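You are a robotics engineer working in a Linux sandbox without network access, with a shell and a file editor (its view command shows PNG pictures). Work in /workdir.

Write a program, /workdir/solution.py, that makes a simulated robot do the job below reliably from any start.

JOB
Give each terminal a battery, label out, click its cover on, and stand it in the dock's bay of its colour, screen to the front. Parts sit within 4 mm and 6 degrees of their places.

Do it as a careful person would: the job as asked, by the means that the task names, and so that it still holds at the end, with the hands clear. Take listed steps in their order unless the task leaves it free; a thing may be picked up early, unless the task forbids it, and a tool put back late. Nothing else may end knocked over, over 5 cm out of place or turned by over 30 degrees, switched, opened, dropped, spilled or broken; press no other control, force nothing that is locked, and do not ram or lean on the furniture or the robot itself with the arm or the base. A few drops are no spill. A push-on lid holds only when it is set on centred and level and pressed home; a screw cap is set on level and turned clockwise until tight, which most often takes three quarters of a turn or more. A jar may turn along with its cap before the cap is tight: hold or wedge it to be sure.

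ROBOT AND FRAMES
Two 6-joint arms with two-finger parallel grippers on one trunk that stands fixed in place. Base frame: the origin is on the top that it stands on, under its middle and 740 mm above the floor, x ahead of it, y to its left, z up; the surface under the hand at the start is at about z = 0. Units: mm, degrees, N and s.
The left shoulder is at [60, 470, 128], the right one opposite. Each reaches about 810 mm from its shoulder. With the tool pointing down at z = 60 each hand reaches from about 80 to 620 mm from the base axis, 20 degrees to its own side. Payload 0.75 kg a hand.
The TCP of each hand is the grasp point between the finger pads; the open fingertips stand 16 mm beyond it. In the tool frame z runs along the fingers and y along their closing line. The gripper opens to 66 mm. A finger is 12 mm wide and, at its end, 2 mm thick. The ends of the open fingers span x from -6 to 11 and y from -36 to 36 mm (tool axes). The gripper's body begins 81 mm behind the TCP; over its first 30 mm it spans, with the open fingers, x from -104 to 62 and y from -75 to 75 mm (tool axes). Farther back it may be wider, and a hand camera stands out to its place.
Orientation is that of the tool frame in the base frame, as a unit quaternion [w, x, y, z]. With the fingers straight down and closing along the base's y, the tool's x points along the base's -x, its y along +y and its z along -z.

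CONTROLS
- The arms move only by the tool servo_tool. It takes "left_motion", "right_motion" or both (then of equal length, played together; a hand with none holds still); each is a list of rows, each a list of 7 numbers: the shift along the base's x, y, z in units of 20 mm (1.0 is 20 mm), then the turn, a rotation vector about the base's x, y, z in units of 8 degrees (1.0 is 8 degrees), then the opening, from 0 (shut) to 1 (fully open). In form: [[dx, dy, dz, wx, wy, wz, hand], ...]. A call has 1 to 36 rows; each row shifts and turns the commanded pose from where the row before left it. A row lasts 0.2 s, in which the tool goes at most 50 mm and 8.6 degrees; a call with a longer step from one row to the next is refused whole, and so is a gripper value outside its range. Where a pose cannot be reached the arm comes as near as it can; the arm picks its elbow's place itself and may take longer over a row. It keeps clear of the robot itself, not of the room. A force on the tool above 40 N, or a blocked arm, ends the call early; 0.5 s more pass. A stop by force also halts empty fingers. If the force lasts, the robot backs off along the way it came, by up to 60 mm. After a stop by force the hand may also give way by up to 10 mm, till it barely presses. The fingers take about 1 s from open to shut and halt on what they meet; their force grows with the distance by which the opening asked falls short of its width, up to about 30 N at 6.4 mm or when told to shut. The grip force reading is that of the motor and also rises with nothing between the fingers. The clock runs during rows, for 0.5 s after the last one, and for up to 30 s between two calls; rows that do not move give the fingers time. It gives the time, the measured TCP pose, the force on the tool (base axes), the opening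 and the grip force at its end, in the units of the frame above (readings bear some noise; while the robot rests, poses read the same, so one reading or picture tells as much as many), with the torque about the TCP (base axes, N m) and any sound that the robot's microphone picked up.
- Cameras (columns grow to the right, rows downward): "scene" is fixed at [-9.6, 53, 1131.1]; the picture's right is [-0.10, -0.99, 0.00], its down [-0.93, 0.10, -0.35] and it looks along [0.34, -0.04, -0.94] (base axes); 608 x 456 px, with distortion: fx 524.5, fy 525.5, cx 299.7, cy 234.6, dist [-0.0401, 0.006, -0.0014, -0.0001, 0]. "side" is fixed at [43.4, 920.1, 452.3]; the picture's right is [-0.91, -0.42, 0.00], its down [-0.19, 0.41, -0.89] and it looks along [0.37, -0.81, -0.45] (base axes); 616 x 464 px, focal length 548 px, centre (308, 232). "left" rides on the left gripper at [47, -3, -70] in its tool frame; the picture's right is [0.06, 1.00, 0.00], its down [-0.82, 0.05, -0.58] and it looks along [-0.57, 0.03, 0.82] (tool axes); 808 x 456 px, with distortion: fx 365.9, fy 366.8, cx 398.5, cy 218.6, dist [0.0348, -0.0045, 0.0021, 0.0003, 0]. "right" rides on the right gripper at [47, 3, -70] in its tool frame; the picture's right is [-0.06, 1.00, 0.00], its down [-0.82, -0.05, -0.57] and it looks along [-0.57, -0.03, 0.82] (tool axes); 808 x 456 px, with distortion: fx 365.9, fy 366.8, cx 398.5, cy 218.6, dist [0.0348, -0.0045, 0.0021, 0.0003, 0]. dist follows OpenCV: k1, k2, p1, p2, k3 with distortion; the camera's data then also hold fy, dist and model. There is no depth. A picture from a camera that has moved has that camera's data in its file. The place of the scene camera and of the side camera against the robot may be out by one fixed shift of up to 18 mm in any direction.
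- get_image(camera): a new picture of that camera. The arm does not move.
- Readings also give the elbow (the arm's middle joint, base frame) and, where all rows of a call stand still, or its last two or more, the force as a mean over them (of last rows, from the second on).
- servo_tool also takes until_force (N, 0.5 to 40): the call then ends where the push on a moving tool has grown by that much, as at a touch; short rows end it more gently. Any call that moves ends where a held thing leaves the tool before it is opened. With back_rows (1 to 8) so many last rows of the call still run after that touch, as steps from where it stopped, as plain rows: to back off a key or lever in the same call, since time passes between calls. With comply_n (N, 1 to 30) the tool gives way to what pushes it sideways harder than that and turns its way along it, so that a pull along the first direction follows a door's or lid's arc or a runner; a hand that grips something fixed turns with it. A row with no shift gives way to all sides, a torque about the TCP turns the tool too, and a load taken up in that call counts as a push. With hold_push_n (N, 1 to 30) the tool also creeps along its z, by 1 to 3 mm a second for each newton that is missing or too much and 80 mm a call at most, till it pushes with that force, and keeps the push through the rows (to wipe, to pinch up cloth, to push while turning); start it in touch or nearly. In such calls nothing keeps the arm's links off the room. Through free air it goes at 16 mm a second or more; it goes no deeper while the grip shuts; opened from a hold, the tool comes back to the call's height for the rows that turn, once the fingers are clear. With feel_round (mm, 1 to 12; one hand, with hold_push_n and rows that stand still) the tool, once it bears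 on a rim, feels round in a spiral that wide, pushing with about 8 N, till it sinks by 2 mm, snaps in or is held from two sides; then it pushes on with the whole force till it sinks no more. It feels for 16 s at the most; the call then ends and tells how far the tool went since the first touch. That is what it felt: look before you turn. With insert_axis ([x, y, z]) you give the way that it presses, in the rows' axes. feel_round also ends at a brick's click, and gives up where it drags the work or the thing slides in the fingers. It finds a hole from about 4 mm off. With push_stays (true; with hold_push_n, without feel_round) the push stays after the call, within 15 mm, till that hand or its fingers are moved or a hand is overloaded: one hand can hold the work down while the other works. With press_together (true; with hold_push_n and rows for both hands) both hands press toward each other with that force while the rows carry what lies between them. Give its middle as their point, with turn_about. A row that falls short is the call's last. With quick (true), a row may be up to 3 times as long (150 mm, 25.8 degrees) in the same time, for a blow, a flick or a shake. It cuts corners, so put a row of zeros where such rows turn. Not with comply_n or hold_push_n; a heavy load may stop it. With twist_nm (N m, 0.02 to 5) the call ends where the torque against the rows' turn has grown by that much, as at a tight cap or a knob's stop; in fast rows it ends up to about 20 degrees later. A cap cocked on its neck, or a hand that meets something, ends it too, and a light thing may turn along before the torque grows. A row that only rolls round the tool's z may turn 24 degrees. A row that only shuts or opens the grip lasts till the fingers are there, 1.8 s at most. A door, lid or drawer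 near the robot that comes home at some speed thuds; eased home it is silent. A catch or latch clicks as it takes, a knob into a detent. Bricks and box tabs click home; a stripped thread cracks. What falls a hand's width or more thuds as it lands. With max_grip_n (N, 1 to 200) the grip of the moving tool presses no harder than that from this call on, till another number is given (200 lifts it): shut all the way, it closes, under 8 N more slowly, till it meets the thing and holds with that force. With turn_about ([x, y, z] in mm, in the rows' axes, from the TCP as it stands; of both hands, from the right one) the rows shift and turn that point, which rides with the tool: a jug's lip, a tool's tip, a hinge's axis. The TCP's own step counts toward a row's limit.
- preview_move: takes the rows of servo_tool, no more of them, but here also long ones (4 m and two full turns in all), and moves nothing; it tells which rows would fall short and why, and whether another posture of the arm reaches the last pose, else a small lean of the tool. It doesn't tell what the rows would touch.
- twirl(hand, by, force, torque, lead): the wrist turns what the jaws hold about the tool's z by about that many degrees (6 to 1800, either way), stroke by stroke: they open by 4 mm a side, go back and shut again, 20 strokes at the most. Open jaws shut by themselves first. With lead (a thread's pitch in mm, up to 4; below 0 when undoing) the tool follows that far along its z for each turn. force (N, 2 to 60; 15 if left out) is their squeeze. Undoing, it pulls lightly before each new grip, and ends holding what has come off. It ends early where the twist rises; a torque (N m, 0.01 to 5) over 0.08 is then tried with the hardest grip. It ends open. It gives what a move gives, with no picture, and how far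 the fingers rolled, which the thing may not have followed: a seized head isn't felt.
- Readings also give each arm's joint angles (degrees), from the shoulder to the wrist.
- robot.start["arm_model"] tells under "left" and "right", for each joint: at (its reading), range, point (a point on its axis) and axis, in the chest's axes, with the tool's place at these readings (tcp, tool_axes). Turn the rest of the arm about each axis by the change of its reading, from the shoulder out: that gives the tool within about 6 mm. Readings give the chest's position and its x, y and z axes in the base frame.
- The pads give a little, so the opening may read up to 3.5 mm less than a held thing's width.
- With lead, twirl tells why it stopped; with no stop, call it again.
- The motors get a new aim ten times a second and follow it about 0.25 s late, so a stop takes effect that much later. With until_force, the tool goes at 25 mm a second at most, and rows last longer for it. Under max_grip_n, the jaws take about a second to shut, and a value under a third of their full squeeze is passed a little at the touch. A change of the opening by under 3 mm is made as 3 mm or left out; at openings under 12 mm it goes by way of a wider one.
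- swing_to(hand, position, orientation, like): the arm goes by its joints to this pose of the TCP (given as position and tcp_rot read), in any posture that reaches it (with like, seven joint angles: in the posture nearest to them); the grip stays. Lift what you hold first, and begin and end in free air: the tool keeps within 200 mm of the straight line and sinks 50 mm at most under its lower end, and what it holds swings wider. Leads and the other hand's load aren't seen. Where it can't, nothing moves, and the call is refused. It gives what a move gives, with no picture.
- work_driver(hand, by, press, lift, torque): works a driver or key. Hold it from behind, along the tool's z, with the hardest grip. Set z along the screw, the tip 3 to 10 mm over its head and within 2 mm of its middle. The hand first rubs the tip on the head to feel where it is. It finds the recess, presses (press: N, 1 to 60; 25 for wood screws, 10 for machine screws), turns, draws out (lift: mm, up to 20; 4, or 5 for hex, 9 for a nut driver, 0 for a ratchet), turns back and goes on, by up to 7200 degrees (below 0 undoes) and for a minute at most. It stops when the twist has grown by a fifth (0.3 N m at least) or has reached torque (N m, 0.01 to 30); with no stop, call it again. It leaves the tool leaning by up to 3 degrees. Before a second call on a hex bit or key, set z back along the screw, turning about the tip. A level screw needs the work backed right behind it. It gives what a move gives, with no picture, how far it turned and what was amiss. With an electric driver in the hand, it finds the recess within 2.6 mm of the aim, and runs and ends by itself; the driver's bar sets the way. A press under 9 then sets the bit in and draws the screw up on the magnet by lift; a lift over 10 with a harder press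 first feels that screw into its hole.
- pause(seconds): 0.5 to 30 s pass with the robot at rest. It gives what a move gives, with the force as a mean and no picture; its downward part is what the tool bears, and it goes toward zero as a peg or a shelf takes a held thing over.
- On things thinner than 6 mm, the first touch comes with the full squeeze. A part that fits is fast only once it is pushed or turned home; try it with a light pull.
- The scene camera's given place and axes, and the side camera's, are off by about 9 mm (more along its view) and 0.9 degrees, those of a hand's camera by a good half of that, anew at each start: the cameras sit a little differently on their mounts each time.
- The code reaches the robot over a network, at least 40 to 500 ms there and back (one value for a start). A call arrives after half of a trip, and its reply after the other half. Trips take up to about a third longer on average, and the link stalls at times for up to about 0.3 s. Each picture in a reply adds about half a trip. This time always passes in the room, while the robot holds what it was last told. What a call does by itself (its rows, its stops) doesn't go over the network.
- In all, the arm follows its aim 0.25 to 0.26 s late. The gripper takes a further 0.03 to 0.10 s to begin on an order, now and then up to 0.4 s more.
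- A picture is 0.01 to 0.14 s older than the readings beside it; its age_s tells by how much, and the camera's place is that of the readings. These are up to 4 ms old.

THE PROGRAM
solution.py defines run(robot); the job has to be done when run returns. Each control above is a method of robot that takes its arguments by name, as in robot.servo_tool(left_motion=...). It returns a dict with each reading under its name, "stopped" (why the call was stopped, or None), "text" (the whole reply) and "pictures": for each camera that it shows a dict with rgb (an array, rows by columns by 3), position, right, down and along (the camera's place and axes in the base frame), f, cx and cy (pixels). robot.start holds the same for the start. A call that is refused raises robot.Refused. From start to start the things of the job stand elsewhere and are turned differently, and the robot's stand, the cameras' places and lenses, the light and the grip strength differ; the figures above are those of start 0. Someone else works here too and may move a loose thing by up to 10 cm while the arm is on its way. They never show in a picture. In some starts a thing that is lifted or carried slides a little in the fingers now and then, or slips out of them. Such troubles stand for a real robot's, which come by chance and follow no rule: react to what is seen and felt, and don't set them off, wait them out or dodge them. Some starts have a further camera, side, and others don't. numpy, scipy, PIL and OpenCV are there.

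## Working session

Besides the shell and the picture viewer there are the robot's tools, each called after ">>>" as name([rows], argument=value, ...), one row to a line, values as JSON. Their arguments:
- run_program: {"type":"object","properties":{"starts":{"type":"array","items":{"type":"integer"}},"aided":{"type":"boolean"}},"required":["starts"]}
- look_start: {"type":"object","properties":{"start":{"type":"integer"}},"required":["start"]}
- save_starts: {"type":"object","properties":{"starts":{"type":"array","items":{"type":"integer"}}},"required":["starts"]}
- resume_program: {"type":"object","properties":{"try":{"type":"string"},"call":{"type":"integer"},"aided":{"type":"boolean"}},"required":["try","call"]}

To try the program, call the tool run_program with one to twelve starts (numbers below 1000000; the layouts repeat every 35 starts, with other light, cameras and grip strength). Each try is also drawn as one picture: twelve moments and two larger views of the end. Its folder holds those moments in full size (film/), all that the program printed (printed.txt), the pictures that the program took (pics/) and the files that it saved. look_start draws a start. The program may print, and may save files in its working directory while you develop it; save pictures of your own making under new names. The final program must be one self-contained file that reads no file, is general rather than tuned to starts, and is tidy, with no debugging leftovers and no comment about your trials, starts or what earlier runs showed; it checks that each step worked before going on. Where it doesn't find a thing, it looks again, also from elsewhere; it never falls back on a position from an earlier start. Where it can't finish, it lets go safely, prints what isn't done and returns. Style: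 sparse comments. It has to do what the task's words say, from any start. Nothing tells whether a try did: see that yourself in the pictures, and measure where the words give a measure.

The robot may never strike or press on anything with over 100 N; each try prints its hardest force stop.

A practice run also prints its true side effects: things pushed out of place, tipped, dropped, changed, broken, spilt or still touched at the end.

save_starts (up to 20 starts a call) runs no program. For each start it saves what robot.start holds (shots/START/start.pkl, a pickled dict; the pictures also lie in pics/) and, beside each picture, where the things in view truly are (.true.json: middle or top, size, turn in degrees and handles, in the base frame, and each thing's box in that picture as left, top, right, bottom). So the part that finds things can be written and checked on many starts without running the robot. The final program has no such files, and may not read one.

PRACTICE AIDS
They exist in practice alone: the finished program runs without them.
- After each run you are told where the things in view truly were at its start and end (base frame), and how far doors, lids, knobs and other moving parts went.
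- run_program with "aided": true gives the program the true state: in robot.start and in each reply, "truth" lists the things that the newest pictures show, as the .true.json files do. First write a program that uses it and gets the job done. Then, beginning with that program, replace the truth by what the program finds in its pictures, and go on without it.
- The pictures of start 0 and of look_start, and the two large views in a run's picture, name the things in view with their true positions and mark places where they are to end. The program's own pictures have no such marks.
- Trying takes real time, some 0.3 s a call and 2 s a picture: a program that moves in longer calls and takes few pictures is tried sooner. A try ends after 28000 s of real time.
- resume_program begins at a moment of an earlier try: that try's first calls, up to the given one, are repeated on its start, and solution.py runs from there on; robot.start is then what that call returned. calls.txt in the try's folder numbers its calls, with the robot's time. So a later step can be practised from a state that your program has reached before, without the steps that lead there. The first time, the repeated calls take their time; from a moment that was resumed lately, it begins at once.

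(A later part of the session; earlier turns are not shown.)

```bash
cd /workdir; cat src/c_vision.py
```

```text
# ---------------------------------------------------------------- pictures

TABLE = ((-110, -640), (690, 640))
# A fit: the twist from the expected pose, its covariance, the share of the visible edges that were found
# and the share of the edges that were visible.
Fit = namedtuple('Fit', 'shift covariance quality visible')


def feature_map(rgb, feature):
    """About 1 where a white-balanced picture shows the feature and 0 on the table."""
    r, g, b = rgb[..., 0], rgb[..., 1], rgb[..., 2]
    value = np.maximum(np.maximum(r, g), b) + 12
    if feature == 'dark':
        tint = np.maximum(0.8 * (value - 12) - np.minimum(np.minimum(r, g), b), 0)
        return -np.log((value + 3 * tint) / 150) / 0.7
    if feature == 'vivid':
        return np.max([feature_map(rgb, colour) for colour in COLOURS], 0)
    if feature == 'red':
        excess = r - np.maximum(g, b) - 0.6 * np.abs(g - b)
    elif feature == 'yellow':
        excess = np.minimum(r, 1.1 * g) - b - 0.5 * np.abs(0.85 * r - g)
    elif feature == 'green':
        excess = 1.5 * (g - np.maximum(r, b))
    elif feature == 'band':
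        excess = 1.3 * (g - r) - 3 * np.maximum(b - g, 0)
    else:
        excess = 1.3 * (b - np.maximum(r, g))
    return np.clip((excess / value - 0.1) / 0.2, 0, 1)


def table_colour(rgb):
    pixels = rgb[::4, ::4].reshape(-1, 3).astype(float)
    value = pixels.max(1)
    plain = (value >= np.percentile(value, 55)) & (pixels.min(1) > 0.68 * value) & (value < 250)
    return np.median(pixels[plain], 0) if plain.any() else np.full(3, 150.0)


class View:
    """One picture of a hand camera."""

    def __init__(self, picture, white):
        self.rgb = cv2.GaussianBlur(picture['rgb'] * np.float32(150 / white), (0, 0), 0.7)
        self.focal = np.array([picture['f'], picture.get('fy', picture['f'])])
        self.centre = np.array([picture['cx'], picture['cy']])
        self.distortion = np.array(picture.get('dist', np.zeros(5)), float)
        self.clear = np.ones(self.rgb.shape[:2], np.float32)

    def project(self, points):
        """Pixels of points given in the camera's frame."""
        depth = np.maximum(points[..., 2], 1e-3)
        x, y = np.clip(points[..., 0] / depth, -3, 3), np.clip(points[..., 1] / depth, -3, 3)
        r = np.minimum(x * x + y * y, 3)
        k1, k2, p1, p2, k3 = self.distortion
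        scale = 1 + r * (k1 + r * (k2 + r * k3))
        return np.stack([x * scale + 2 * p1 * x * y + p2 * (r + 2 * x * x),
                         y * scale + 2 * p2 * x * y + p1 * (r + 2 * y * y)], -1) * self.focal + self.centre

    @staticmethod
    def sample(image, pixels):
        return cv2.remap(image, pixels.astype(np.float32), None, cv2.INTER_LINEAR)

    def mask_fingers(self, tool, gap):
        """Rules out the pixels that the fingers cover; tool is the tool's pose in the camera's frame."""
        covered = np.zeros(self.clear.shape, np.uint8)
        for s in (1, -1):
            corners = np.array([(-33, 6, -60), (-18, 4.4, -30), (-1.5, 0, 16.2), (8.3, 0, 16.2), (8.5, 2.8, 15),
                                (17, 20, -25), (24, 60, -28), (24, 150, -28), (-33, 150, -60)])
            pixels = self.project(apply(tool, (corners + gap / 2 * Y) * [1, s, 1]))
            cv2.fillPoly(covered, [pixels.round().astype(np.int32)], 1)
        self.clear = np.float32(cv2.dilate(covered, np.ones((9, 9))) == 0)

    def gradient(self, M, points, normals):
        """How far each point moves along its normal, in pixels, for a twist of the pose M."""
        p = apply(M, points)
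        g = normals * self.focal / p[:, 2:]
        g = np.c_[g, -dot(g, p[:, :2]) / p[:, 2]] @ M[:3, :3]
        return np.c_[g, np.cross(points, g) * RAD]

    def edge_points(self, shape, M, occluders):
        """The shape's edge points that should show: indices, places, pixels, normals, steps along the edge."""
        index, points, out = shape.seen_from(inverse(M)[:3, 3])
        p = apply(M, points)
        pixels = self.project(p)
        along = (self.project(apply(M, points + 0.01 * shape.along[index])) - pixels) * 100
        normals = unit(along[:, ::-1] * [1, -1])
        normals *= np.sign(dot(self.project(apply(M, points + 0.1 * out)) - pixels, normals))[:, None]
        shows = p[:, 2] > 25
        if len(p):
            around = pixels[:, None] + np.array([-3, 0, 3])[:, None] * normals[:, None]
            shows &= self.sample(self.clear, around).min(1) > 0.99
        if occluders and shows.any():
            shows[shows] = ~occluders.hide(np.zeros(3), p[shows], 1)
        return index[shows], points[shows], pixels[shows], normals[shows], along[shows]

    def find_edges(self, features, pixels, normals, along, reach):
        """Searches along the normals for a fall of the features; gives its offsets and its contrast."""
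        steps = np.arange(-reach - 4, reach + 5)
        line = pixels[:, None] + steps[:, None] * normals[:, None]
        spread = unit(along) * np.minimum(norm(along, axis=1, keepdims=True), 8)
        rgb = np.mean([self.sample(self.rgb, line + k * spread[:, None]) for k in (-0.4, -0.2, 0, 0.2, 0.4)], 0)
        level = np.zeros(line.shape[:2])
        for feature in set(features):
            level[features == feature] = feature_map(rgb[features == feature], FEATURES[feature])
        clear = self.sample(self.clear, line) > 0.99
        contrast = np.clip(level[:, 2:-6] - level[:, 6:-2], 0, 1.2) * (clear[:, 2:-6] & clear[:, 6:-2])
        best = (contrast * (1 - 0.4 * (steps[4:-4] / (reach + 1))**2)).argmax(1)
        rows = np.arange(len(best))
        slope = dot(rgb[:, :-1] - rgb[:, 1:], (rgb[rows, best + 2] - rgb[rows, best + 6])[:, None])
        weight = np.maximum(slope[rows[:, None], best[:, None] + np.arange(2, 6)], 0)**2 + 1e-6
        return best - reach + weight @ np.arange(-1.5, 2) / weight.sum(1), contrast[rows, best]

    def fit(self, shape, expected, prior, occluders=None, start=None, reach=None):
        """Fits the shape's pose in the camera's frame; None if too little of it is in view."""
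        M = expected if start is None else start
        information = np.linalg.inv(prior)
        final = 2
        while final:
            index, points, pixels, normals, along = self.edge_points(shape, M, occluders)
            weight = np.minimum(norm(along, axis=1) / 4, 1)
            if weight.sum() < 8:
                return None
            if reach is None:
                J = self.gradient(M, points, normals)
                reach = int(np.clip(3 * np.sqrt(dot(J @ prior, J).mean()), 4, 32))
            offsets, contrast = self.find_edges(shape.feature[index], pixels, normals, along, reach)
            found = pixels + offsets[:, None] * normals
            for k in range(3):
                residual = dot(found - self.project(apply(M, points)), normals)
                J = self.gradient(M, points, normals)
                scale = max(1.0, 0.5 * reach * 0.7**k)
                w = weight * (contrast > 0.25) / (scale * (1 + (residual / scale)**2))**2
                covariance = np.linalg.inv(J.T @ (J * w[:, None]) + information)
                step = covariance @ (J.T @ (w * residual) - information @ twist(inverse(expected) @ M))
                M = M @ pose(step[:3], step[3:])
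            final -= reach <= 4
            reach = max(3, int(reach * 0.6))
        hit = (contrast > 0.25) & (np.abs(residual) < np.clip(0.7 * self.focal[0] / apply(M, points)[:, 2], 2, 3))
        groups = weight[:, None] * np.c_[J[:, :2]**2, shape.mark[index]]
        slack = 0.04 * np.array([groups[:, :2].sum()] * 2 + [weight.sum()])
        quality = ((groups[hit].sum(0) + slack * hit.mean()) / (groups.sum(0) + slack)).min()
        visible = len(index) / max(len(shape.seen_from(inverse(M)[:3, 3])[0]), len(index))
        return Fit(twist(inverse(expected) @ M), covariance, quality, visible)

    def detect(self, blob, camera, area, occluders, hollow=False, count=4):
        """Table poses at which the blob shows best in a top view of the area; if hollow, its rim will do."""
        rects = np.array(blob.rects, float)
        cell = max(2.5, rects[:, 2].min() / 6)
        xs, ys = (np.arange(low, high, cell, dtype=np.float32) for low, high in zip(*area))
        ground = np.stack(np.broadcast_arrays(xs[None], ys[:, None], np.float32(0)), -1)
        level, known = np.inf, True
        for height in {blob.low, blob.high}:
            points = apply(inverse(camera), ground + height * Z)
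            pixels = self.project(points)
            known &= (self.sample(self.clear, pixels) > 0.99) & (norm(points, axis=2) < 720) & (points[..., 2] > 25)
            rgb = self.sample(self.rgb, pixels)
            here = feature_map(rgb, blob.feature)
            if blob.feature == 'dark':
                here = np.clip(here - 0.3 - 2 * feature_map(rgb, 'vivid'), 0, 1)
            if hollow:
                here = cv2.morphologyEx(cv2.dilate(here * known, None), cv2.MORPH_CLOSE, np.ones((15, 15)))
            level = np.minimum(level, here)
        level = np.float32(level * known)
        shown = level > 0.05
        if shown.any():
            level[shown] *= ~occluders.hide(np.zeros(3), apply(inverse(camera), ground[shown] + blob.high * Z), 2)
        middle = rects[:, :2].mean(0)
        rects[:, :2] -= middle
        radius = int(norm(np.abs(rects[:, :2]) + rects[:, 2:] + 8, axis=1).max() / cell) + 1
        if level.sum() * cell**2 < rects[:, 2:].prod(1).sum():
            return []
        x, y, width, height = cv2.boundingRect(np.uint8(level > 0.1))
        level, xs, ys = level[y:y + height, x:x + width], xs[x:], ys[y:]
        grid = np.stack(np.meshgrid(*[np.arange(-radius, radius + 1) * cell] * 2), -1)
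        scores = []
        for yaw in blob.yaws:
            local = grid @ pose(turn=yaw * Z)[:2, :2]
            outside = (np.abs(local[:, :, None] - rects[:, :2]) - rects[:, 2:]).max(3).min(2)
            inner, ring = outside < 0, (outside > 1) & (outside < 8)
            kernel = np.float32(inner / inner.sum() - ring / ring.sum())
            scores.append(fftconvolve(level, kernel, 'same'))
        best, poses = np.max(scores, 0), []
        for _ in range(count):
            i, j = np.unravel_index(best.argmax(), best.shape)
            if best[i, j] < 0.25:
                break
            yaw = blob.yaws[np.argmax([score[i, j] for score in scores])]
            poses.append([pose((xs[j], ys[i], 0), (yaw + way) * Z) @ pose(np.r_[-middle, 0]) for way in blob.ways])
            cv2.circle(best, (int(j), int(i)), int(0.8 * radius), 0, -1)
        return poses
```

```bash
cd /workdir; cat src/d_filter.py src/e_arm.py
```

```text
# ---------------------------------------------------------------- estimates

class Filter:
    """The joint covariance of all estimates; each member applies its own share of a correction."""

    def __init__(self):
        self.P = np.zeros((0, 0))
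        self.members = []

    def add(self, member, sigma):
        member.states = len(self.P) + np.arange(len(sigma))
        self.members.append(member)
        self.P = np.pad(self.P, (0, len(sigma)))
        self.loosen(member.states, sigma)

    def loosen(self, states, sigma, keep=1.0):
        self.P[states] *= keep
        self.P[:, states] *= keep
        self.P[states, states] += np.square(sigma)

    def spread(self, H):
        return H @ self.P @ H.T

    def update(self, H, prior, fit):
        information = np.linalg.inv(prior)
        gain = self.P @ H.T @ information
        step = gain @ fit.shift
        self.P -= gain @ (prior - fit.covariance) @ gain.T
        self.P = (self.P + self.P.T) / 2
        for member in self.members:
            member.correct(step[member.states])
        # A large step leaves a share of its size as linearisation error.
        size = norm(fit.shift[3:]) * RAD
        self.P += np.diag((size * step)**2)


class Frame:
    """An estimated pose, in the base frame or relative to a parent."""

    def __init__(self, estimates, parent=None, sigma=np.zeros(6)):
        self.filter, self.parent, self.local = estimates, parent, pose()
        estimates.add(self, sigma)

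    @property
    def T(self):
        return self.parent.T @ self.local if self.parent else self.local

    def jacobian(self):
        J = self.parent.jacobian() if self.parent else np.zeros((6, len(self.filter.P)))
        J[:, self.states] += adjoint(self.T)
        return J

    def correct(self, step):
        self.local = self.local @ pose(step[:3], step[3:])

    def assume(self, T, sigma, parent=None):
        self.parent = parent
        self.local = inverse(parent.T) @ T if parent else T
        self.filter.loosen(self.states, sigma, keep=0)

    def doubt(self, sigma):
        self.filter.loosen(self.states, sigma)


class Thing(Frame):
    def __init__(self, estimates, kind, shape, colour=None):
        super().__init__(estimates)
        self.kind, self.shape, self.colour = kind, shape, colour
        self.name = f'{colour} {kind}' if colour else kind
        self.known = self.seen = self.astray = False
        self.stage = 0

    def boxes(self):
        return [(self.T, low, high) for low, high in self.shape.solids]

    def surroundings(self, reach):
        return self.T[:2, 3] - reach, self.T[:2, 3] + reach

    def lose(self):
        self.assume(self.T, np.zeros(6))
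        self.known, self.astray = False, True

    @property
    def roll(self):
        """Which face is down, as a turn about the length; for a held thing, once the hand points down."""
        x, _, z = -self.local[2, :3] if self.parent else self.local[2, :3]
        return 90 * round(np.arctan2(-x, z) / RAD / 90) % 360

    def settled(self):
        """The nearest pose flat on the table."""
        lying = self.shape.lying(self.roll)
        return flattened(self.T @ inverse(lying)) @ lying

    def awry(self):
        """Whether it stands on its side, or leans or lies on something else."""
        off = twist(inverse(self.settled()) @ self.T)
        return self.roll % 180 > 0 or norm(off[:3]) > 3.5 or norm(off[3:]) > 6


# ---------------------------------------------------------------- arms

class Setback(Exception):
    """A step did not work out; the job is taken up again from what is then seen."""


# The joints' readings are off by a constant and by a smaller part that drifts with the posture.
OFFSET_SIGMA = np.full(6, 2.0)
DRIFT_SIGMA = np.array([0.06, 0.09, 0.09, 0.09, 0.09, 0.07])
SHOULDER_SIGMA = np.full(3, 4.0)
DRIFT_RANGE = 80
# How far a joint trails its aim because of friction, and how much it scatters.
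PLAY = np.array([0.25, 0.7, 0.38, 0.06, 0.05, 0.13])
SCATTER = np.array([0.07, 0.1, 0.17, 0.1, 0.17, 0.1])
MOST_SAG = np.array([3, 4, 6, 12, 6, 12])
# In N mm per degree.
STIFFNESS = np.array([750, 4600, 4000, 180, 650, 180])
FULL_GAP = 66
FINGERTIP = np.array([3, 0, 16])
# Sections of a finger: height along the tool, x from and to, thickness.
FINGER = ((16, -2, 9, 3), (5, -6, 11, 7), (-8, -11, 14, 13), (-28, -18, 18, 21), (-50, -28, 28, 45), (-81, -30, 30, 45))
GRIPPER_POINTS = np.vstack([box_points(low, high, 30) for low, high in GRIPPER])
FINGER_POINTS = np.array([(x, y, z) for z, x0, x1, t in FINGER for x in (x0, (x0 + x1) / 2, x1) for y in (0, t)])


def tool_points(gap):
    finger = FINGER_POINTS + gap / 2 * Y
    return np.vstack([GRIPPER_POINTS, finger, finger * [1, -1, 1]])


class Arm:
    """Moves one arm by its true joint angles, as far as they are known."""

    def __init__(self, robot, name, estimates):
        self.robot, self.name, self.side, self.filter = robot, name, SIDES[name], estimates
        self.nominal = shoulder(self.side)
        self.errors = np.zeros(15)
        estimates.add(self, np.r_[OFFSET_SIGMA, DRIFT_SIGMA, SHOULDER_SIGMA])
        self.mount = pose((47.2, -2.9 * self.side, -69.5), (90 - 3.45 * self.side) * Z) @ pose(turn=-35.11 * X)
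        self.eye = Frame(estimates, self, (5, 4, 7, 0.4, 0.4, 0.4))
        self.white = None
        self.has_seen_dock = False
        self.held = None
        self.opening = 1.0
        self.clicks = 0
        self.bias = np.zeros(3)
        self.read(robot.start)
        self.aim = self.reading.copy()
        self.last_look = self.reading.copy()
        self.trail = np.zeros(6)
        self.sag = np.zeros(6)

    def read(self, reply):
        w, x, y, z = reply[f'{self.name}_tcp_rot']
        self.reported = reply[f'{self.name}_position']
        T = pose(self.reported + self.bias, Rotation.from_quat([x, y, z, w]).as_rotvec() / RAD)
        self.reading = solve(self.nominal, T)
        self.gap = reply[f'{self.name}_finger_gap']
        self.correct(0)

    def read_camera(self, picture):
        u, _, v = np.linalg.svd(np.c_[picture['right'], picture['down'], picture['along']])
        T = frame(*(u @ v).T, picture['position']) @ inverse(self.mount)
        self.bias += 0.2 * np.clip(T[:3, 3] - self.reported - self.bias, -1, 1)
        self.reading = solve(self.nominal, T)
        keep = np.exp(-norm(self.reading - self.last_look) / DRIFT_RANGE)
        self.filter.loosen(self.states[6:12], DRIFT_SIGMA * np.sqrt(1 - keep**2) + 0.005, keep)
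        self.errors[6:12] *= keep
        self.last_look = self.reading
        self.correct(0)

    def correct(self, step):
        self.errors += step
        self.joints = self.reading + self.errors[:6] + self.errors[6:12]
        self.shoulder = self.nominal + self.errors[12:]
        *self.frames, self.T = chain(self.shoulder, self.joints)

    def solve(self, T):
        return solve(self.shoulder, T)

    @property
    def offset(self):
        return self.joints - self.reading

    def margin(self, joints):
        return min((joints - self.offset - JOINT_LOW).min(), (JOINT_HIGH + self.offset - joints).min())

    def jacobian(self):
        J = np.zeros((6, len(self.filter.P)))
        columns = [adjoint(T)[:, 3:] @ axis for T, (_, axis) in zip(self.frames, LINKS)]
        J[:, self.states] = np.c_[np.transpose(columns * 2), np.eye(6, 3)]
        return J

    @property
    def camera(self):
        return self.eye.T @ self.mount

    def boxes(self):
        boxes = [(self.T, low, high) for low, high in GRIPPER]
        for (z1, *_), (z0, x0, x1, t) in zip(FINGER, FINGER[1:]):
            y = self.gap / 2
            boxes += [(self.T, (x0, y, z0), (x1, y + t, z1)), (self.T, (x0, -y - t, z0), (x1, -y, z1))]
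        return boxes + [(self.frames[1], (-35, -50, 0), (70, 50, 330)), (self.frames[2], (0, -40, -30), (320, 40, 30))]

    def servo(self, rows, **options):
        try:
            reply = self.robot.servo_tool(**{f'{self.name}_motion': rows}, **options)
        except self.robot.Refused as refusal:
            self.aim = self.reading + self.sag
            return str(refusal)
        self.read(reply)
        self.reply = reply
        self.clicks += 'snap' in str(reply.get('heard'))
        if reply['stopped']:
            self.aim = self.reading.copy()
        return reply['stopped']

    def rows_to(self, aim, speed):
        """Rows that take the commanded pose to the joints `aim` at up to `speed` mm a row."""
        def steps(count):
            poses = [forward(self.nominal, q) for q in np.linspace(self.aim, aim, count + 1)]
            return np.array([np.r_[b[:3, 3] - a[:3, 3], rotvec(b[:3, :3] @ a[:3, :3].T)]
                             for a, b in zip(poses, poses[1:])])
        probe = steps(1 + int(np.abs(aim - self.aim).max() // 10))
        count = max(len(probe) * max(norm(probe[:, :3], axis=1).max() / speed, norm(probe[:, 3:], axis=1).max() / 7.5),
                    np.abs(aim - self.aim).max() / 9, 1)
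        rows = steps(int(np.ceil(count))) / np.repeat([20, 8], 3)
        self.aim = aim
        return [row.tolist() + [self.opening] for row in rows]

    def follow(self, path, speed=36, free=True, **options):
        """Runs through a list of joint angles. A free move also learns how far the arm sags."""
        rows, here, run = [], self.joints, 0
        for joints in path:
            step = joints - here
            self.trail = np.where(np.abs(step) > SCATTER, np.sign(step), self.trail)
            run = np.maximum(run * self.trail, 0) * self.trail + step
            rows += self.rows_to(joints - self.offset + self.sag + PLAY * self.trail, speed)
            here = joints
        rows.append([0] * 6 + [self.opening])
        for i in range(0, len(rows), 36):
            if stopped := self.servo(rows[i:i + 36], **options):
                return stopped
        lag = self.aim - self.reading - self.sag
        if any('out of reach' in key for key in self.reply) and np.abs(lag).max() > 1.5:
            return 'out of reach'
        if free:
            self.trail = np.where(run * self.trail > 1.5, self.trail, np.clip(lag / PLAY, -1, 1))
            surprise = lag - PLAY * self.trail
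            log('    sag', self.name, self.sag, surprise)
            self.sag = np.clip(self.sag + surprise - 0.5 * np.clip(surprise, -SCATTER, SCATTER), -MOST_SAG, MOST_SAG)
        return None

    def line_path(self, goal, start=None):
        start = self.T if start is None else start
        step = twist(inverse(start) @ goal)
        count = 1 + int(max(norm(step[:3]) / 20, norm(step[3:]) / 6))
        return [self.solve(start @ pose(step[:3] * t, step[3:] * t)) for t in np.arange(1, count + 1) / count]

    def line(self, goal, speed=25, **options):
        return self.follow(self.line_path(goal), speed, **options)

    def push(self, rest, force):
        """Leans from the aim `rest` so that the tool bears with a force without creeping sideways."""
        torques = [T[:3, :3] @ axis @ np.cross((self.T - T)[:3, 3], force) for T, (_, axis) in zip(self.frames, LINKS)]
        return self.servo(self.rows_to(rest + torques / STIFFNESS, 4) + [[0] * 6 + [self.opening]] * 2)

    def wipe(self, goal, force):
        """Goes to a pose while the fingertips bear on what lies just under them, and lifts off."""
        step = self.solve(goal) - self.joints
        rows = [[0] * 6 + [self.opening]] * 5 + self.rows_to(self.aim + step, 6)
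        stopped = self.servo(rows, hold_push_n=force) or self.servo([[0, 0, 1, 0, 0, 0, self.opening]] * 3)
        if not stopped:
            self.trail = np.sign(self.joints - self.solve(goal))
            self.aim = self.reading + self.sag + PLAY * self.trail
        return stopped

    def grip(self, gap, **options):
        self.opening = float(np.clip(gap / FULL_GAP, 0, 1))
        return self.servo([[0] * 6 + [self.opening]] * 2, **options)

    def miss(self, goal):
        """From the tool to a goal: the shift in base axes and the angle."""
        return goal[:3, 3] - self.T[:3, 3], norm(rotvec(goal[:3, :3] @ self.T[:3, :3].T))
```

```bash
cd /workdir; cat src/f_world.py src/g_plan.py
```

```text
# ---------------------------------------------------------------- the world as seen

MODEL_ERROR = np.diag(np.square([0.2, 0.2, 0.25, 0.2, 0.2, 0.12]))
ON_TABLE = np.array([150, 150, 0.2, 0.15, 0.15, 60])
TUMBLED = np.array([25, 25, 25, 15, 15, 15])
JUST_PLACED = np.array([3, 3, 0.3, 0.2, 0.2, 3])
NUDGE = np.array([4, 4, 0, 0, 0, 3])
GOOD_FIT = 0.6
GATE = 45


class World:
    def __init__(self, robot):
        self.robot, self.filter = robot, Filter()
        self.left, self.right = self.arms = [Arm(robot, name, self.filter) for name in SIDES]
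        self.dock = Thing(self.filter, 'dock', dock_shape())
        self.bays = {}
        self.terminals = [Thing(self.filter, 'terminal', terminal_shape(colour, 0), colour) for colour in COLOURS]
        self.things = [self.dock] + self.terminals + [
            Thing(self.filter, kind, shape) for kind, shape in (('battery', BATTERY), ('cover', COVER)) for _ in COLOURS]

    def other(self, arm):
        return self.right if arm is self.left else self.left

    def in_bay(self, terminal, height=0):
        return self.dock.T @ frame(Y, Z, X, (-10.5, self.bays[terminal.colour], BAY_FLOOR + 68 + height))

    def boxes(self, arm, without=()):
        """All that stands in the way of an arm or of its camera."""
        boxes = self.other(arm).boxes() + FIXTURES
        if self.dock.known:
            boxes.append((self.dock.T @ BACKDROP[0], *BACKDROP[1:]))
        return boxes + [box for t in self.things if t.known and t not in without for box in t.boxes()]

    def occluders(self, arm, thing):
        to_camera = inverse(arm.camera)
        return Boxes([(to_camera @ T, low, high) for T, low, high in self.boxes(arm, [thing])])

    def picture(self, arm):
        picture = self.robot.get_image(camera=arm.name)['pictures'][arm.name]
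        arm.read_camera(picture)
        if arm.white is None:
            arm.white = table_colour(picture['rgb'])
        return View(picture, arm.white)

    def fit_fingers(self, view, arm):
        """Finds how the camera sits on the gripper."""
        shape, expected = finger_shape(arm.gap), inverse(arm.camera) @ arm.T
        _, points, out = shape.seen_from(inverse(expected)[:3, 3])
        shifts = box_points((-17, -14, -25), (17, 14, 25), 2.3)
        dark = np.clip(feature_map(view.rgb, 'dark'), 0, 1)
        inside, outside = (view.sample(dark, view.project(apply(expected, shifts[:, None] + points + k * out)))
                           for k in (-1.2, 1.2))
        H = np.zeros((6, len(self.filter.P)))
        H[:, arm.eye.states] = -adjoint(arm.eye.local)
        prior = self.filter.spread(H) + MODEL_ERROR
        fit = view.fit(shape, expected, prior, start=expected @ pose(shifts[(inside - outside).mean(1).argmax()]), reach=8)
        if fit and fit.quality > 0.7 and fit.shift @ np.linalg.solve(prior, fit.shift) < GATE:
            self.filter.update(H, prior, fit)

    def look(self, arm, survey=False):
        """Takes a picture and brings all that it shows up to date."""
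        view = self.picture(arm)
        if survey and arm.gap > 60:
            self.fit_fingers(view, arm)
        view.mask_fingers(inverse(arm.camera) @ arm.T, arm.gap)
        for thing in self.things:
            thing.seen = None
            if thing.parent:
                thing.seen = self.track_held(view, arm, thing)
            elif thing.known:
                thing.seen = self.track_loose(view, arm, thing)
            if thing.seen is False and not thing.parent:
                thing.seen = self.search(view, arm, thing, thing.surroundings(190))
            elif survey and not thing.known and (arm.has_seen_dock or thing.kind in ('dock', 'terminal')):
                thing.seen = (thing.astray and self.search_tumbled(view, arm, thing)
                              or self.search(view, arm, thing, TABLE) or None)
            arm.has_seen_dock |= bool(self.dock.seen)
        return view

    def track(self, view, arm, thing, start=None):
        """True if the thing shows where expected, False if it does not, None if it is out of sight."""
        ray = arm.camera[:3, 3] - thing.T[:3, 3]
        if start is None and norm(ray) > 620:
            return None
        H = adjoint(inverse(thing.T)) @ (thing.jacobian() - arm.eye.jacobian())
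        prior = self.filter.spread(H) + MODEL_ERROR
        if start is None and not thing.parent and np.sqrt(prior[0, 0] + prior[1, 1]) > 15:
            return None if thing.kind in ('battery', 'cover') else False
        fit = view.fit(thing.shape, inverse(arm.camera) @ thing.T, prior, self.occluders(arm, thing),
                       start, None if start is None else 4)
        if fit is None:
            return None
        if fit.quality < GOOD_FIT or fit.shift @ np.linalg.solve(prior, fit.shift) > GATE:
            return False if thing.parent or norm(ray) < 450 and angle(ray, Z) < 58 else None
        self.filter.update(H, prior, fit)
        return True

    def track_loose(self, view, arm, thing):
        """Follows a thing that may have been nudged."""
        seen = self.track(view, arm, thing)
        if seen is False and thing is not self.dock:
            before = self.filter.P.copy()
            thing.doubt(NUDGE)
            if self.track(view, arm, thing):
                return True
            self.filter.P = before
        return seen

    def track_held(self, view, arm, thing):
        """Follows a thing that may have slid between the pads."""
        along_pads = thing.local[1, :3]**2
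        slide = np.r_[1 - along_pads, 1.5 * along_pads] + 0.1
        for sigma in (0.4, 2.5, 7):
            thing.doubt(sigma * slide)
            seen = self.track(view, arm, thing)
            if seen is not False:
                return seen
        self.filter.loosen(thing.states, 2.5 * slide, keep=0)
        return False

    def try_pose(self, view, arm, thing, T, sigma):
        """How well the thing fits near the pose T, and its fitted pose."""
        H = adjoint(inverse(T)) @ arm.eye.jacobian()
        prior = self.filter.spread(H) + np.diag(sigma**2) + MODEL_ERROR
        expected = inverse(arm.camera) @ T
        reach = int(np.clip(7 * view.focal[0] / norm(expected[:3, 3]), 7, 28))
        fit = view.fit(thing.shape, expected, prior, self.occluders(arm, thing), reach=reach)
        if not fit or fit.visible < (0.9 if thing.kind == 'battery' else 0.6):
            return 0, T
        if fit.shift[2:5] @ np.linalg.solve(prior[2:5, 2:5], fit.shift[2:5]) > 20:
            return 0, T
        return fit.quality, T @ pose(fit.shift[:3], fit.shift[3:])

    def best_pose(self, view, arm, thing, rivals, sigma):
        """Which of some poses fits clearly best, as (quality, fitted pose, pose); None if none does."""
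        fits = [(*self.try_pose(view, arm, thing, T, sigma), T) for T in rivals]
        quality, fitted, _ = best = max(fits, key=lambda fit: fit[0])
        if any(q > quality - 0.12 and norm(twist(inverse(fitted) @ T)[3:]) > 30 for q, T, _ in fits):
            return None
        ray = unit((fitted - arm.camera)[:3, 3])
        alike = [t for t in self.things if t.known and t is not thing and t.shape is thing.shape]
        distinct = all(norm(np.cross((t.T - fitted)[:3, 3], ray)) > 16 for t in alike)
        return best if distinct and quality > 0.72 else None

    def adopt(self, view, arm, thing, fitted, T, sigma):
        M = inverse(arm.camera) @ fitted
        if thing is self.dock and not self.read_bays(view, M):
            return False
        if not (thing.known and self.track(view, arm, thing, M)):
            thing.assume(T, sigma)
            thing.known = bool(self.track(view, arm, thing, M))
        return thing.known

    def search(self, view, arm, thing, area):
        """Looks for a thing that lies flat anywhere in an area of the table."""
        blob, taken = thing.shape.blob, Boxes(self.boxes(arm, [thing]))
        marks = [(x, y, blob.high / 2) for x, y, _, _ in blob.rects]
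        found = [best for rivals in view.detect(blob, arm.camera, area, self.occluders(arm, thing))
                 if taken.distance(apply(rivals[0], marks)).min() > 4
                 and (best := self.best_pose(view, arm, thing, rivals, ON_TABLE))]
        return bool(found) and self.adopt(view, arm, thing, *max(found, key=lambda best: best[0])[1:], ON_TABLE)

    def search_tumbled(self, view, arm, thing):
        """Looks for a thing that may lean or lie on others; a terminal may be on any face, or in its bay."""
        shape, occluders = thing.shape, self.occluders(arm, thing)
        wells = [t for t in self.terminals if t.stage == 0 and thing.kind == 'battery']
        if thing.kind == 'terminal':
            area, rolls = TABLE, (0, 90, 180, 270)
            groups = [[self.in_bay(thing)]] if thing.stage == 2 else []
        else:
            area, rolls = thing.surroundings(160), (0,)
            groups = [[t.T @ BATTERY_SEAT] for t in wells]
            groups += [[thing.settled() @ pose((x, y, 18))] for x, y in product((-14, 0, 14), repeat=2)]
        for height in (0, 25, 55):
            for ways in view.detect(shape.blob, raised(arm.camera, -height), area, occluders, hollow=len(rolls) > 1):
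                groups.append([raised(T, height) @ shape.lying(roll) for T in ways for roll in rolls])
        solid = Boxes(self.boxes(arm, [thing, self.dock] + wells))
        supports = Boxes([box for t in self.things if t is not thing for box in t.boxes()] + FIXTURES)
        fits = filter(None, (self.best_pose(view, arm, thing, rivals, TUMBLED) for rivals in groups))
        for _, T, _ in sorted(fits, key=lambda best: -best[0]):
            points = apply(T, shape.surface)
            lowest = points[:, 2].min()
            if -9 < lowest and min(lowest, supports.distance(points).min()) < 7 and solid.distance(points).mean() > 3:
                return self.adopt(view, arm, thing, T, T, TUMBLED)
        return False

    def read_bays(self, view, M):
        bays = {}
        for y in BAYS:
            pixels = view.project(apply(M, box_points((-36, y - 20, BAY_FLOOR), (-26, y + 20, BAY_FLOOR), 5)))[None]
            rgb = view.sample(view.rgb, pixels)
            share, colour = max((feature_map(rgb, colour).mean(), colour) for colour in COLOURS)
            if share > 0.3:
                bays[colour] = y
        if len(bays) == len(BAYS):
            self.bays = bays
        return len(bays) >= 3 and bays.items() <= self.bays.items()


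# ---------------------------------------------------------------- planning

HOME = (20, 260, 250)
HOVER = 55
DRAG_GAP = 18
# How far along its length from the middle a thing is taken, and how deep the fingertips go.
GRIPS = {'terminal': (-8, 17), 'battery': (0, 8), 'cover': (0, 7.6)}
# The roll at which a thing is set down; from its side it is tipped onto its screen.
SET_DOWN = {0: 0, 90: 40, 180: 180, 270: -40}
WORK_SPOT = np.array([230, -10])
STORE_SPOT = np.array([200, 230])
# The grip that stands a terminal in the dock: near its top end, from the screen side, the camera uppermost.
DOCKING_GRASP = pose((0, 50, 10.5), 25 * X) @ frame(Y, -X, Z)
# The robot keeps a hand this far from its own arm's foot: heights and radii.
KEEP_OUT = ((0, 40, 95, 135), (100, 111, 111, 93))
FOREARM = np.outer(np.linspace(0, 340, 7), X)

# A grasp: the arm, the tool's pose in the thing's frame and the opening on the way in.
Grasp = namedtuple('Grasp', 'arm local gap')


def top_grasp(point, yaw, tilt=0):
    """A tool pose with the fingertips at a point and the pads closing across the y axis turned by yaw."""
    lift = 5 * abs(np.sin(tilt * RAD)) * Z
    return pose(point + lift, (90 + yaw) * Z) @ pose(turn=tilt * Y) @ DOWN @ pose(-FINGERTIP)


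BACK_GRASP = top_grasp((0, -8, 4), 180)


class Planner(World):
    def home(self, arm):
        return over_table(arm.side, *HOME)

    def load(self, arm):
        """Points on a hand and on what it holds, in the tool frame."""
        points = tool_points(arm.gap)
        return np.vstack([points, apply(arm.held.local, arm.held.shape.surface)]) if arm.held else points

    def clearance(self, arm, joints, boxes, points, floor=0):
        """The least distance from an arm and its load to the boxes and to the table."""
        frames = chain(arm.shoulder, joints)
        placed = apply(frames[-1], points)
        room = min(boxes.distance(placed).min(), placed[:, 2].min() + floor,
                   boxes.distance(apply(frames[2], FOREARM)).min() - 40)
        if norm(frames[-1][:2, 3] - arm.shoulder[:2]) > 280:
            return room
        read = apply(forward(arm.nominal * Z, joints - arm.offset), points[np.abs(points[:, 0]) < 48])
        return min(room, (norm(read[:, :2], axis=1) - np.interp(read[:, 2], *KEEP_OUT)).min())

    def room(self, arm, poses, boxes, points):
        """The least clearance at these tool poses near the table; below 0 if one is out of reach."""
        joints = [arm.solve(T) for T in poses]
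        if min(map(arm.margin, joints)) < 0:
            return -1
        return min(self.clearance(arm, q, boxes, points, floor=12) for q in joints)

    def fixed_boxes(self, arm, without=()):
        """The obstacles of an arm once the other one is out of the way."""
        return self.boxes(arm, without)[len(arm.boxes()):]

    def route(self, arm, goal, margin=25):
        """Joint waypoints to a tool pose that keep clear of everything."""
        boxes, points = Boxes(self.boxes(arm, [arm.held])), self.load(arm)
        start, end = arm.joints, arm.solve(goal)
        if arm.margin(end) < -2:
            raise Setback(f'the {arm.name} arm cannot reach its goal')
        ends = [self.clearance(arm, q, boxes, points) for q in (start, end)]

        def shortfall(route):
            steps = [np.linspace(a, b, int(np.abs(b - a).max() / 4) + 2) for a, b in zip([start] + route, route)]
            worst = 0
            for q in np.vstack(steps):
                wanted = min(margin, *(0.8 * room - 1 + 0.7 * np.abs(q - at).max() for room, at in zip(ends, (start, end))))
                worst = max(worst, wanted - self.clearance(arm, q, boxes, points))
                if worst >= best[0]:
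                    break
            return worst

        def over(T, height):
            joints = arm.solve(raised(T, max(height - T[2, 3], 0)))
            return np.clip(joints, JOINT_LOW + arm.offset + [0, 0, 12, 0, 0, 0], JOINT_HIGH + arm.offset)

        routes = [[]]
        for z in (75, 95, 125, 170, 230, 290, 360):
            rise, fall = over(arm.T, z), over(goal, z)
            routes.append([rise, fall])
            for azimuth, radius in product((45, 20, 70), (330, 260, 200)) if z in (95, 230, 360) else ():
                middle = arm.solve(over_table(arm.side, azimuth, radius, z))
                middle[5] = (start[5] + end[5]) / 2
                routes += [[middle], [rise, middle, fall]] if arm.margin(middle) > 10 else []
        best = np.inf, None
        for route in routes:
            best = min(best, (shortfall(route + [end]), route + [end]), key=lambda option: option[0])
            if best[0] <= 0:
                break
        if best[0] > 0.7 * margin:
            raise Setback(f'no free way for the {arm.name} arm')
        return best[1]

    def viewpoints(self, point):
        """Tool poses that show a point of the table from above, the nearer arm first."""
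        views = []
        for arm in sorted(self.arms, key=lambda arm: norm(point - arm.shoulder)):
            boxes = Boxes(self.fixed_boxes(arm, [arm.held]))
            x, y, _ = point - arm.shoulder
            for roll in (0, 70):
                for distance, pitch in product((300, 380), (0, 15, -15, 30)):
                    T = pose(point, (np.arctan2(y, x) / RAD + arm.side * roll) * Z) @ pose(turn=-pitch * Y) @ DOWN
                    T = T @ pose(distance * np.array([0.33, 0, -0.94]) - arm.mount[:3, 3])
                    if arm.solve(T)[2] > 40 and self.room(arm, [T], boxes, tool_points(FULL_GAP)) > 30:
                        views.append((arm, T))
                        break
        return views

    def can_take(self, thing, grasp, T, wanted, later=(), extra=()):
        """Whether a grasp has the wanted room on a thing at T and at its later poses."""
        poses = [above(P, height) @ grasp.local for P in (T, *later) for height in (0, HOVER)]
        boxes = Boxes(self.fixed_boxes(grasp.arm, [thing]) + list(extra))
        return self.room(grasp.arm, poses, boxes, tool_points(grasp.gap)) > wanted

    def grasp(self, thing, T, arms=None, least_tilt=-90, **options):
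        """The handiest way to take a thing at the pose T from above, if there is one."""
        lying = thing.shape.lying(thing.roll)
        along, depth = GRIPS[thing.kind]
        point = (0, along, apply(lying, thing.shape.solids[0])[:, 2].max() - depth)
        width = np.ptp(apply(lying, thing.shape.surface)[:, 0])
        for wanted, spare, count in ((7, 16, 1), (5, 10, 5), (1.5, 7, 7)):
            for arm, tilt, yaw in product(arms or self.arms, (0, 12, -12, 24, -24, 34, -34)[:count], (180, 0)):
                grasp = Grasp(arm, inverse(lying) @ top_grasp(point, yaw, tilt), min(width + spare, FULL_GAP))
                if tilt >= least_tilt and self.can_take(thing, grasp, T, wanted, **options):
                    return grasp
        return None

    def docking_grasp(self, terminal):
        return Grasp(self.left if self.bays[terminal.colour] > 0 else self.right, DOCKING_GRASP, FULL_GAP)

    def drag(self, thing):
        """A fingertip hold on the top of a thing and a pose to slide it to at which it can be taken."""
        boxes = Boxes(self.fixed_boxes(self.left, [thing]))
        outline = apply(thing.T, thing.shape.surface)
        tight = min(boxes.distance(outline).min() - 1, 6)
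        lying = thing.shape.lying(thing.roll)
        along = (-38, 12, 12)[thing.stage] if thing.kind == 'terminal' else 0
        touch = (0, along, apply(lying, thing.shape.surface)[:, 2].max())
        for distance, heading in product((50, 75, 100, 130), range(0, 360, 20)):
            shift = pose(turn=heading * Z)[:3, 0] * distance
            T = pose(shift) @ thing.T
            if (not np.all(np.abs(T[:2, 3] - np.mean(TABLE, 0)) < np.ptp(TABLE, 0) / 2 - 90)
                    or min(boxes.distance(outline + k * shift).min() for k in np.linspace(0.1, 1.1, 9)) < tight
                    or not self.grasp(thing, pose(0.7 * shift) @ thing.T) or not self.grasp(thing, T)):
                continue
            for wanted, arm, tilt, yaw in product((10, 2), self.arms, (0, -15, 15, -30, 30), range(0, 360, 30)):
                hold = Grasp(arm, inverse(lying) @ top_grasp(touch, yaw, tilt), DRAG_GAP)
                if self.can_take(thing, hold, thing.T, wanted, [T]):
                    return hold, T
        raise Setback(f'the {thing.name} is out of reach')

    def workable(self, terminal, T, spare=0):
        """Whether the next step can be done on a terminal that lies at T."""
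        if terminal.stage == 2 and self.can_take(terminal, self.docking_grasp(terminal), T, 1.5 + spare):
            return True
        tools = [T @ BACK_GRASP, T @ top_grasp((0, 12, 22), 180)]
        for arm, tool in product(self.arms, tools):
            joints = arm.solve(raised(tool, HOVER))
            if joints[2] < 42 + spare or arm.margin(joints) < 4 + spare or T[2, 2] < 0.99:
                return False
        without = [terminal] + [arm.held for arm in self.arms]
        return all(self.room(arm, tools, Boxes(self.fixed_boxes(arm, without)), tool_points(FULL_GAP)) > 4 + spare
                   for arm in self.arms)

    def free_places(self, thing, near):
        """Poses to set a thing down at with room round it, the nearest to a point first."""
        boxes = Boxes(self.fixed_boxes(self.left, [t for t in self.things if t is thing or t.parent]))
        lying = thing.shape.lying(SET_DOWN[thing.roll])
        points = thing.shape.surface
        spots = sorted(product(range(110, 420, 20), range(-330, 340, 20)), key=lambda spot: norm(spot - near))
        for (x, y), yaw in product(spots, (90, -90, 60, -120, 120, -60, 30, -150, 150, -30, 0, 180)):
            T = pose((x, y, 0), yaw * Z) @ lying
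            if boxes.distance(apply(T, points)).min() > (45 if thing.roll % 180 else 22):
                yield T

    def handover_pose(self, terminal, giver, receiver):
        """Where one hand holds a terminal for the other to take it by the docking grasp."""
        side = receiver.side
        docking = receiver.solve(self.in_bay(terminal, 60) @ DOCKING_GRASP)
        options = []
        for x, y, z, yaw, roll in product((160, 210, 260), (-50, 0, 50), (170, 210, 250, 300), (15, 30, 45, 60), (0, 30, 60)):
            T = pose((x, y, z), side * yaw * Z) @ frame(X, Z, -Y) @ pose(turn=(90 - 90 * side) * Y) @ pose(turn=side * roll * Z)
            give = giver.solve(T @ inverse(terminal.local))
            take = [receiver.solve(T @ DOCKING_GRASP @ pose(-back * Z)) for back in (0, 80)]
            if min(giver.margin(give), *map(receiver.margin, take)) > 5 and all(q[4] > 25 and q[2] > 40 for q in take + [give]):
                cost = np.abs(take[0] - docking)[3:].max() + 0.3 * np.abs(give - giver.joints)[3:].max() + 0.3 * z
                options.append((cost, T))
        boxes = Boxes(self.fixed_boxes(giver, [terminal]))
        points = tool_points(FULL_GAP)
        for _, T in sorted(options, key=lambda option: option[0]):
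            tools = (giver, T @ inverse(terminal.local)), (receiver, T @ DOCKING_GRASP)
            if all(self.clearance(arm, arm.solve(tool @ pose(-back * Z)), boxes, points) > 25
                   for arm, tool in tools for back in (0, 80)):
                return T
        raise Setback('no place to hand the terminal over')
```

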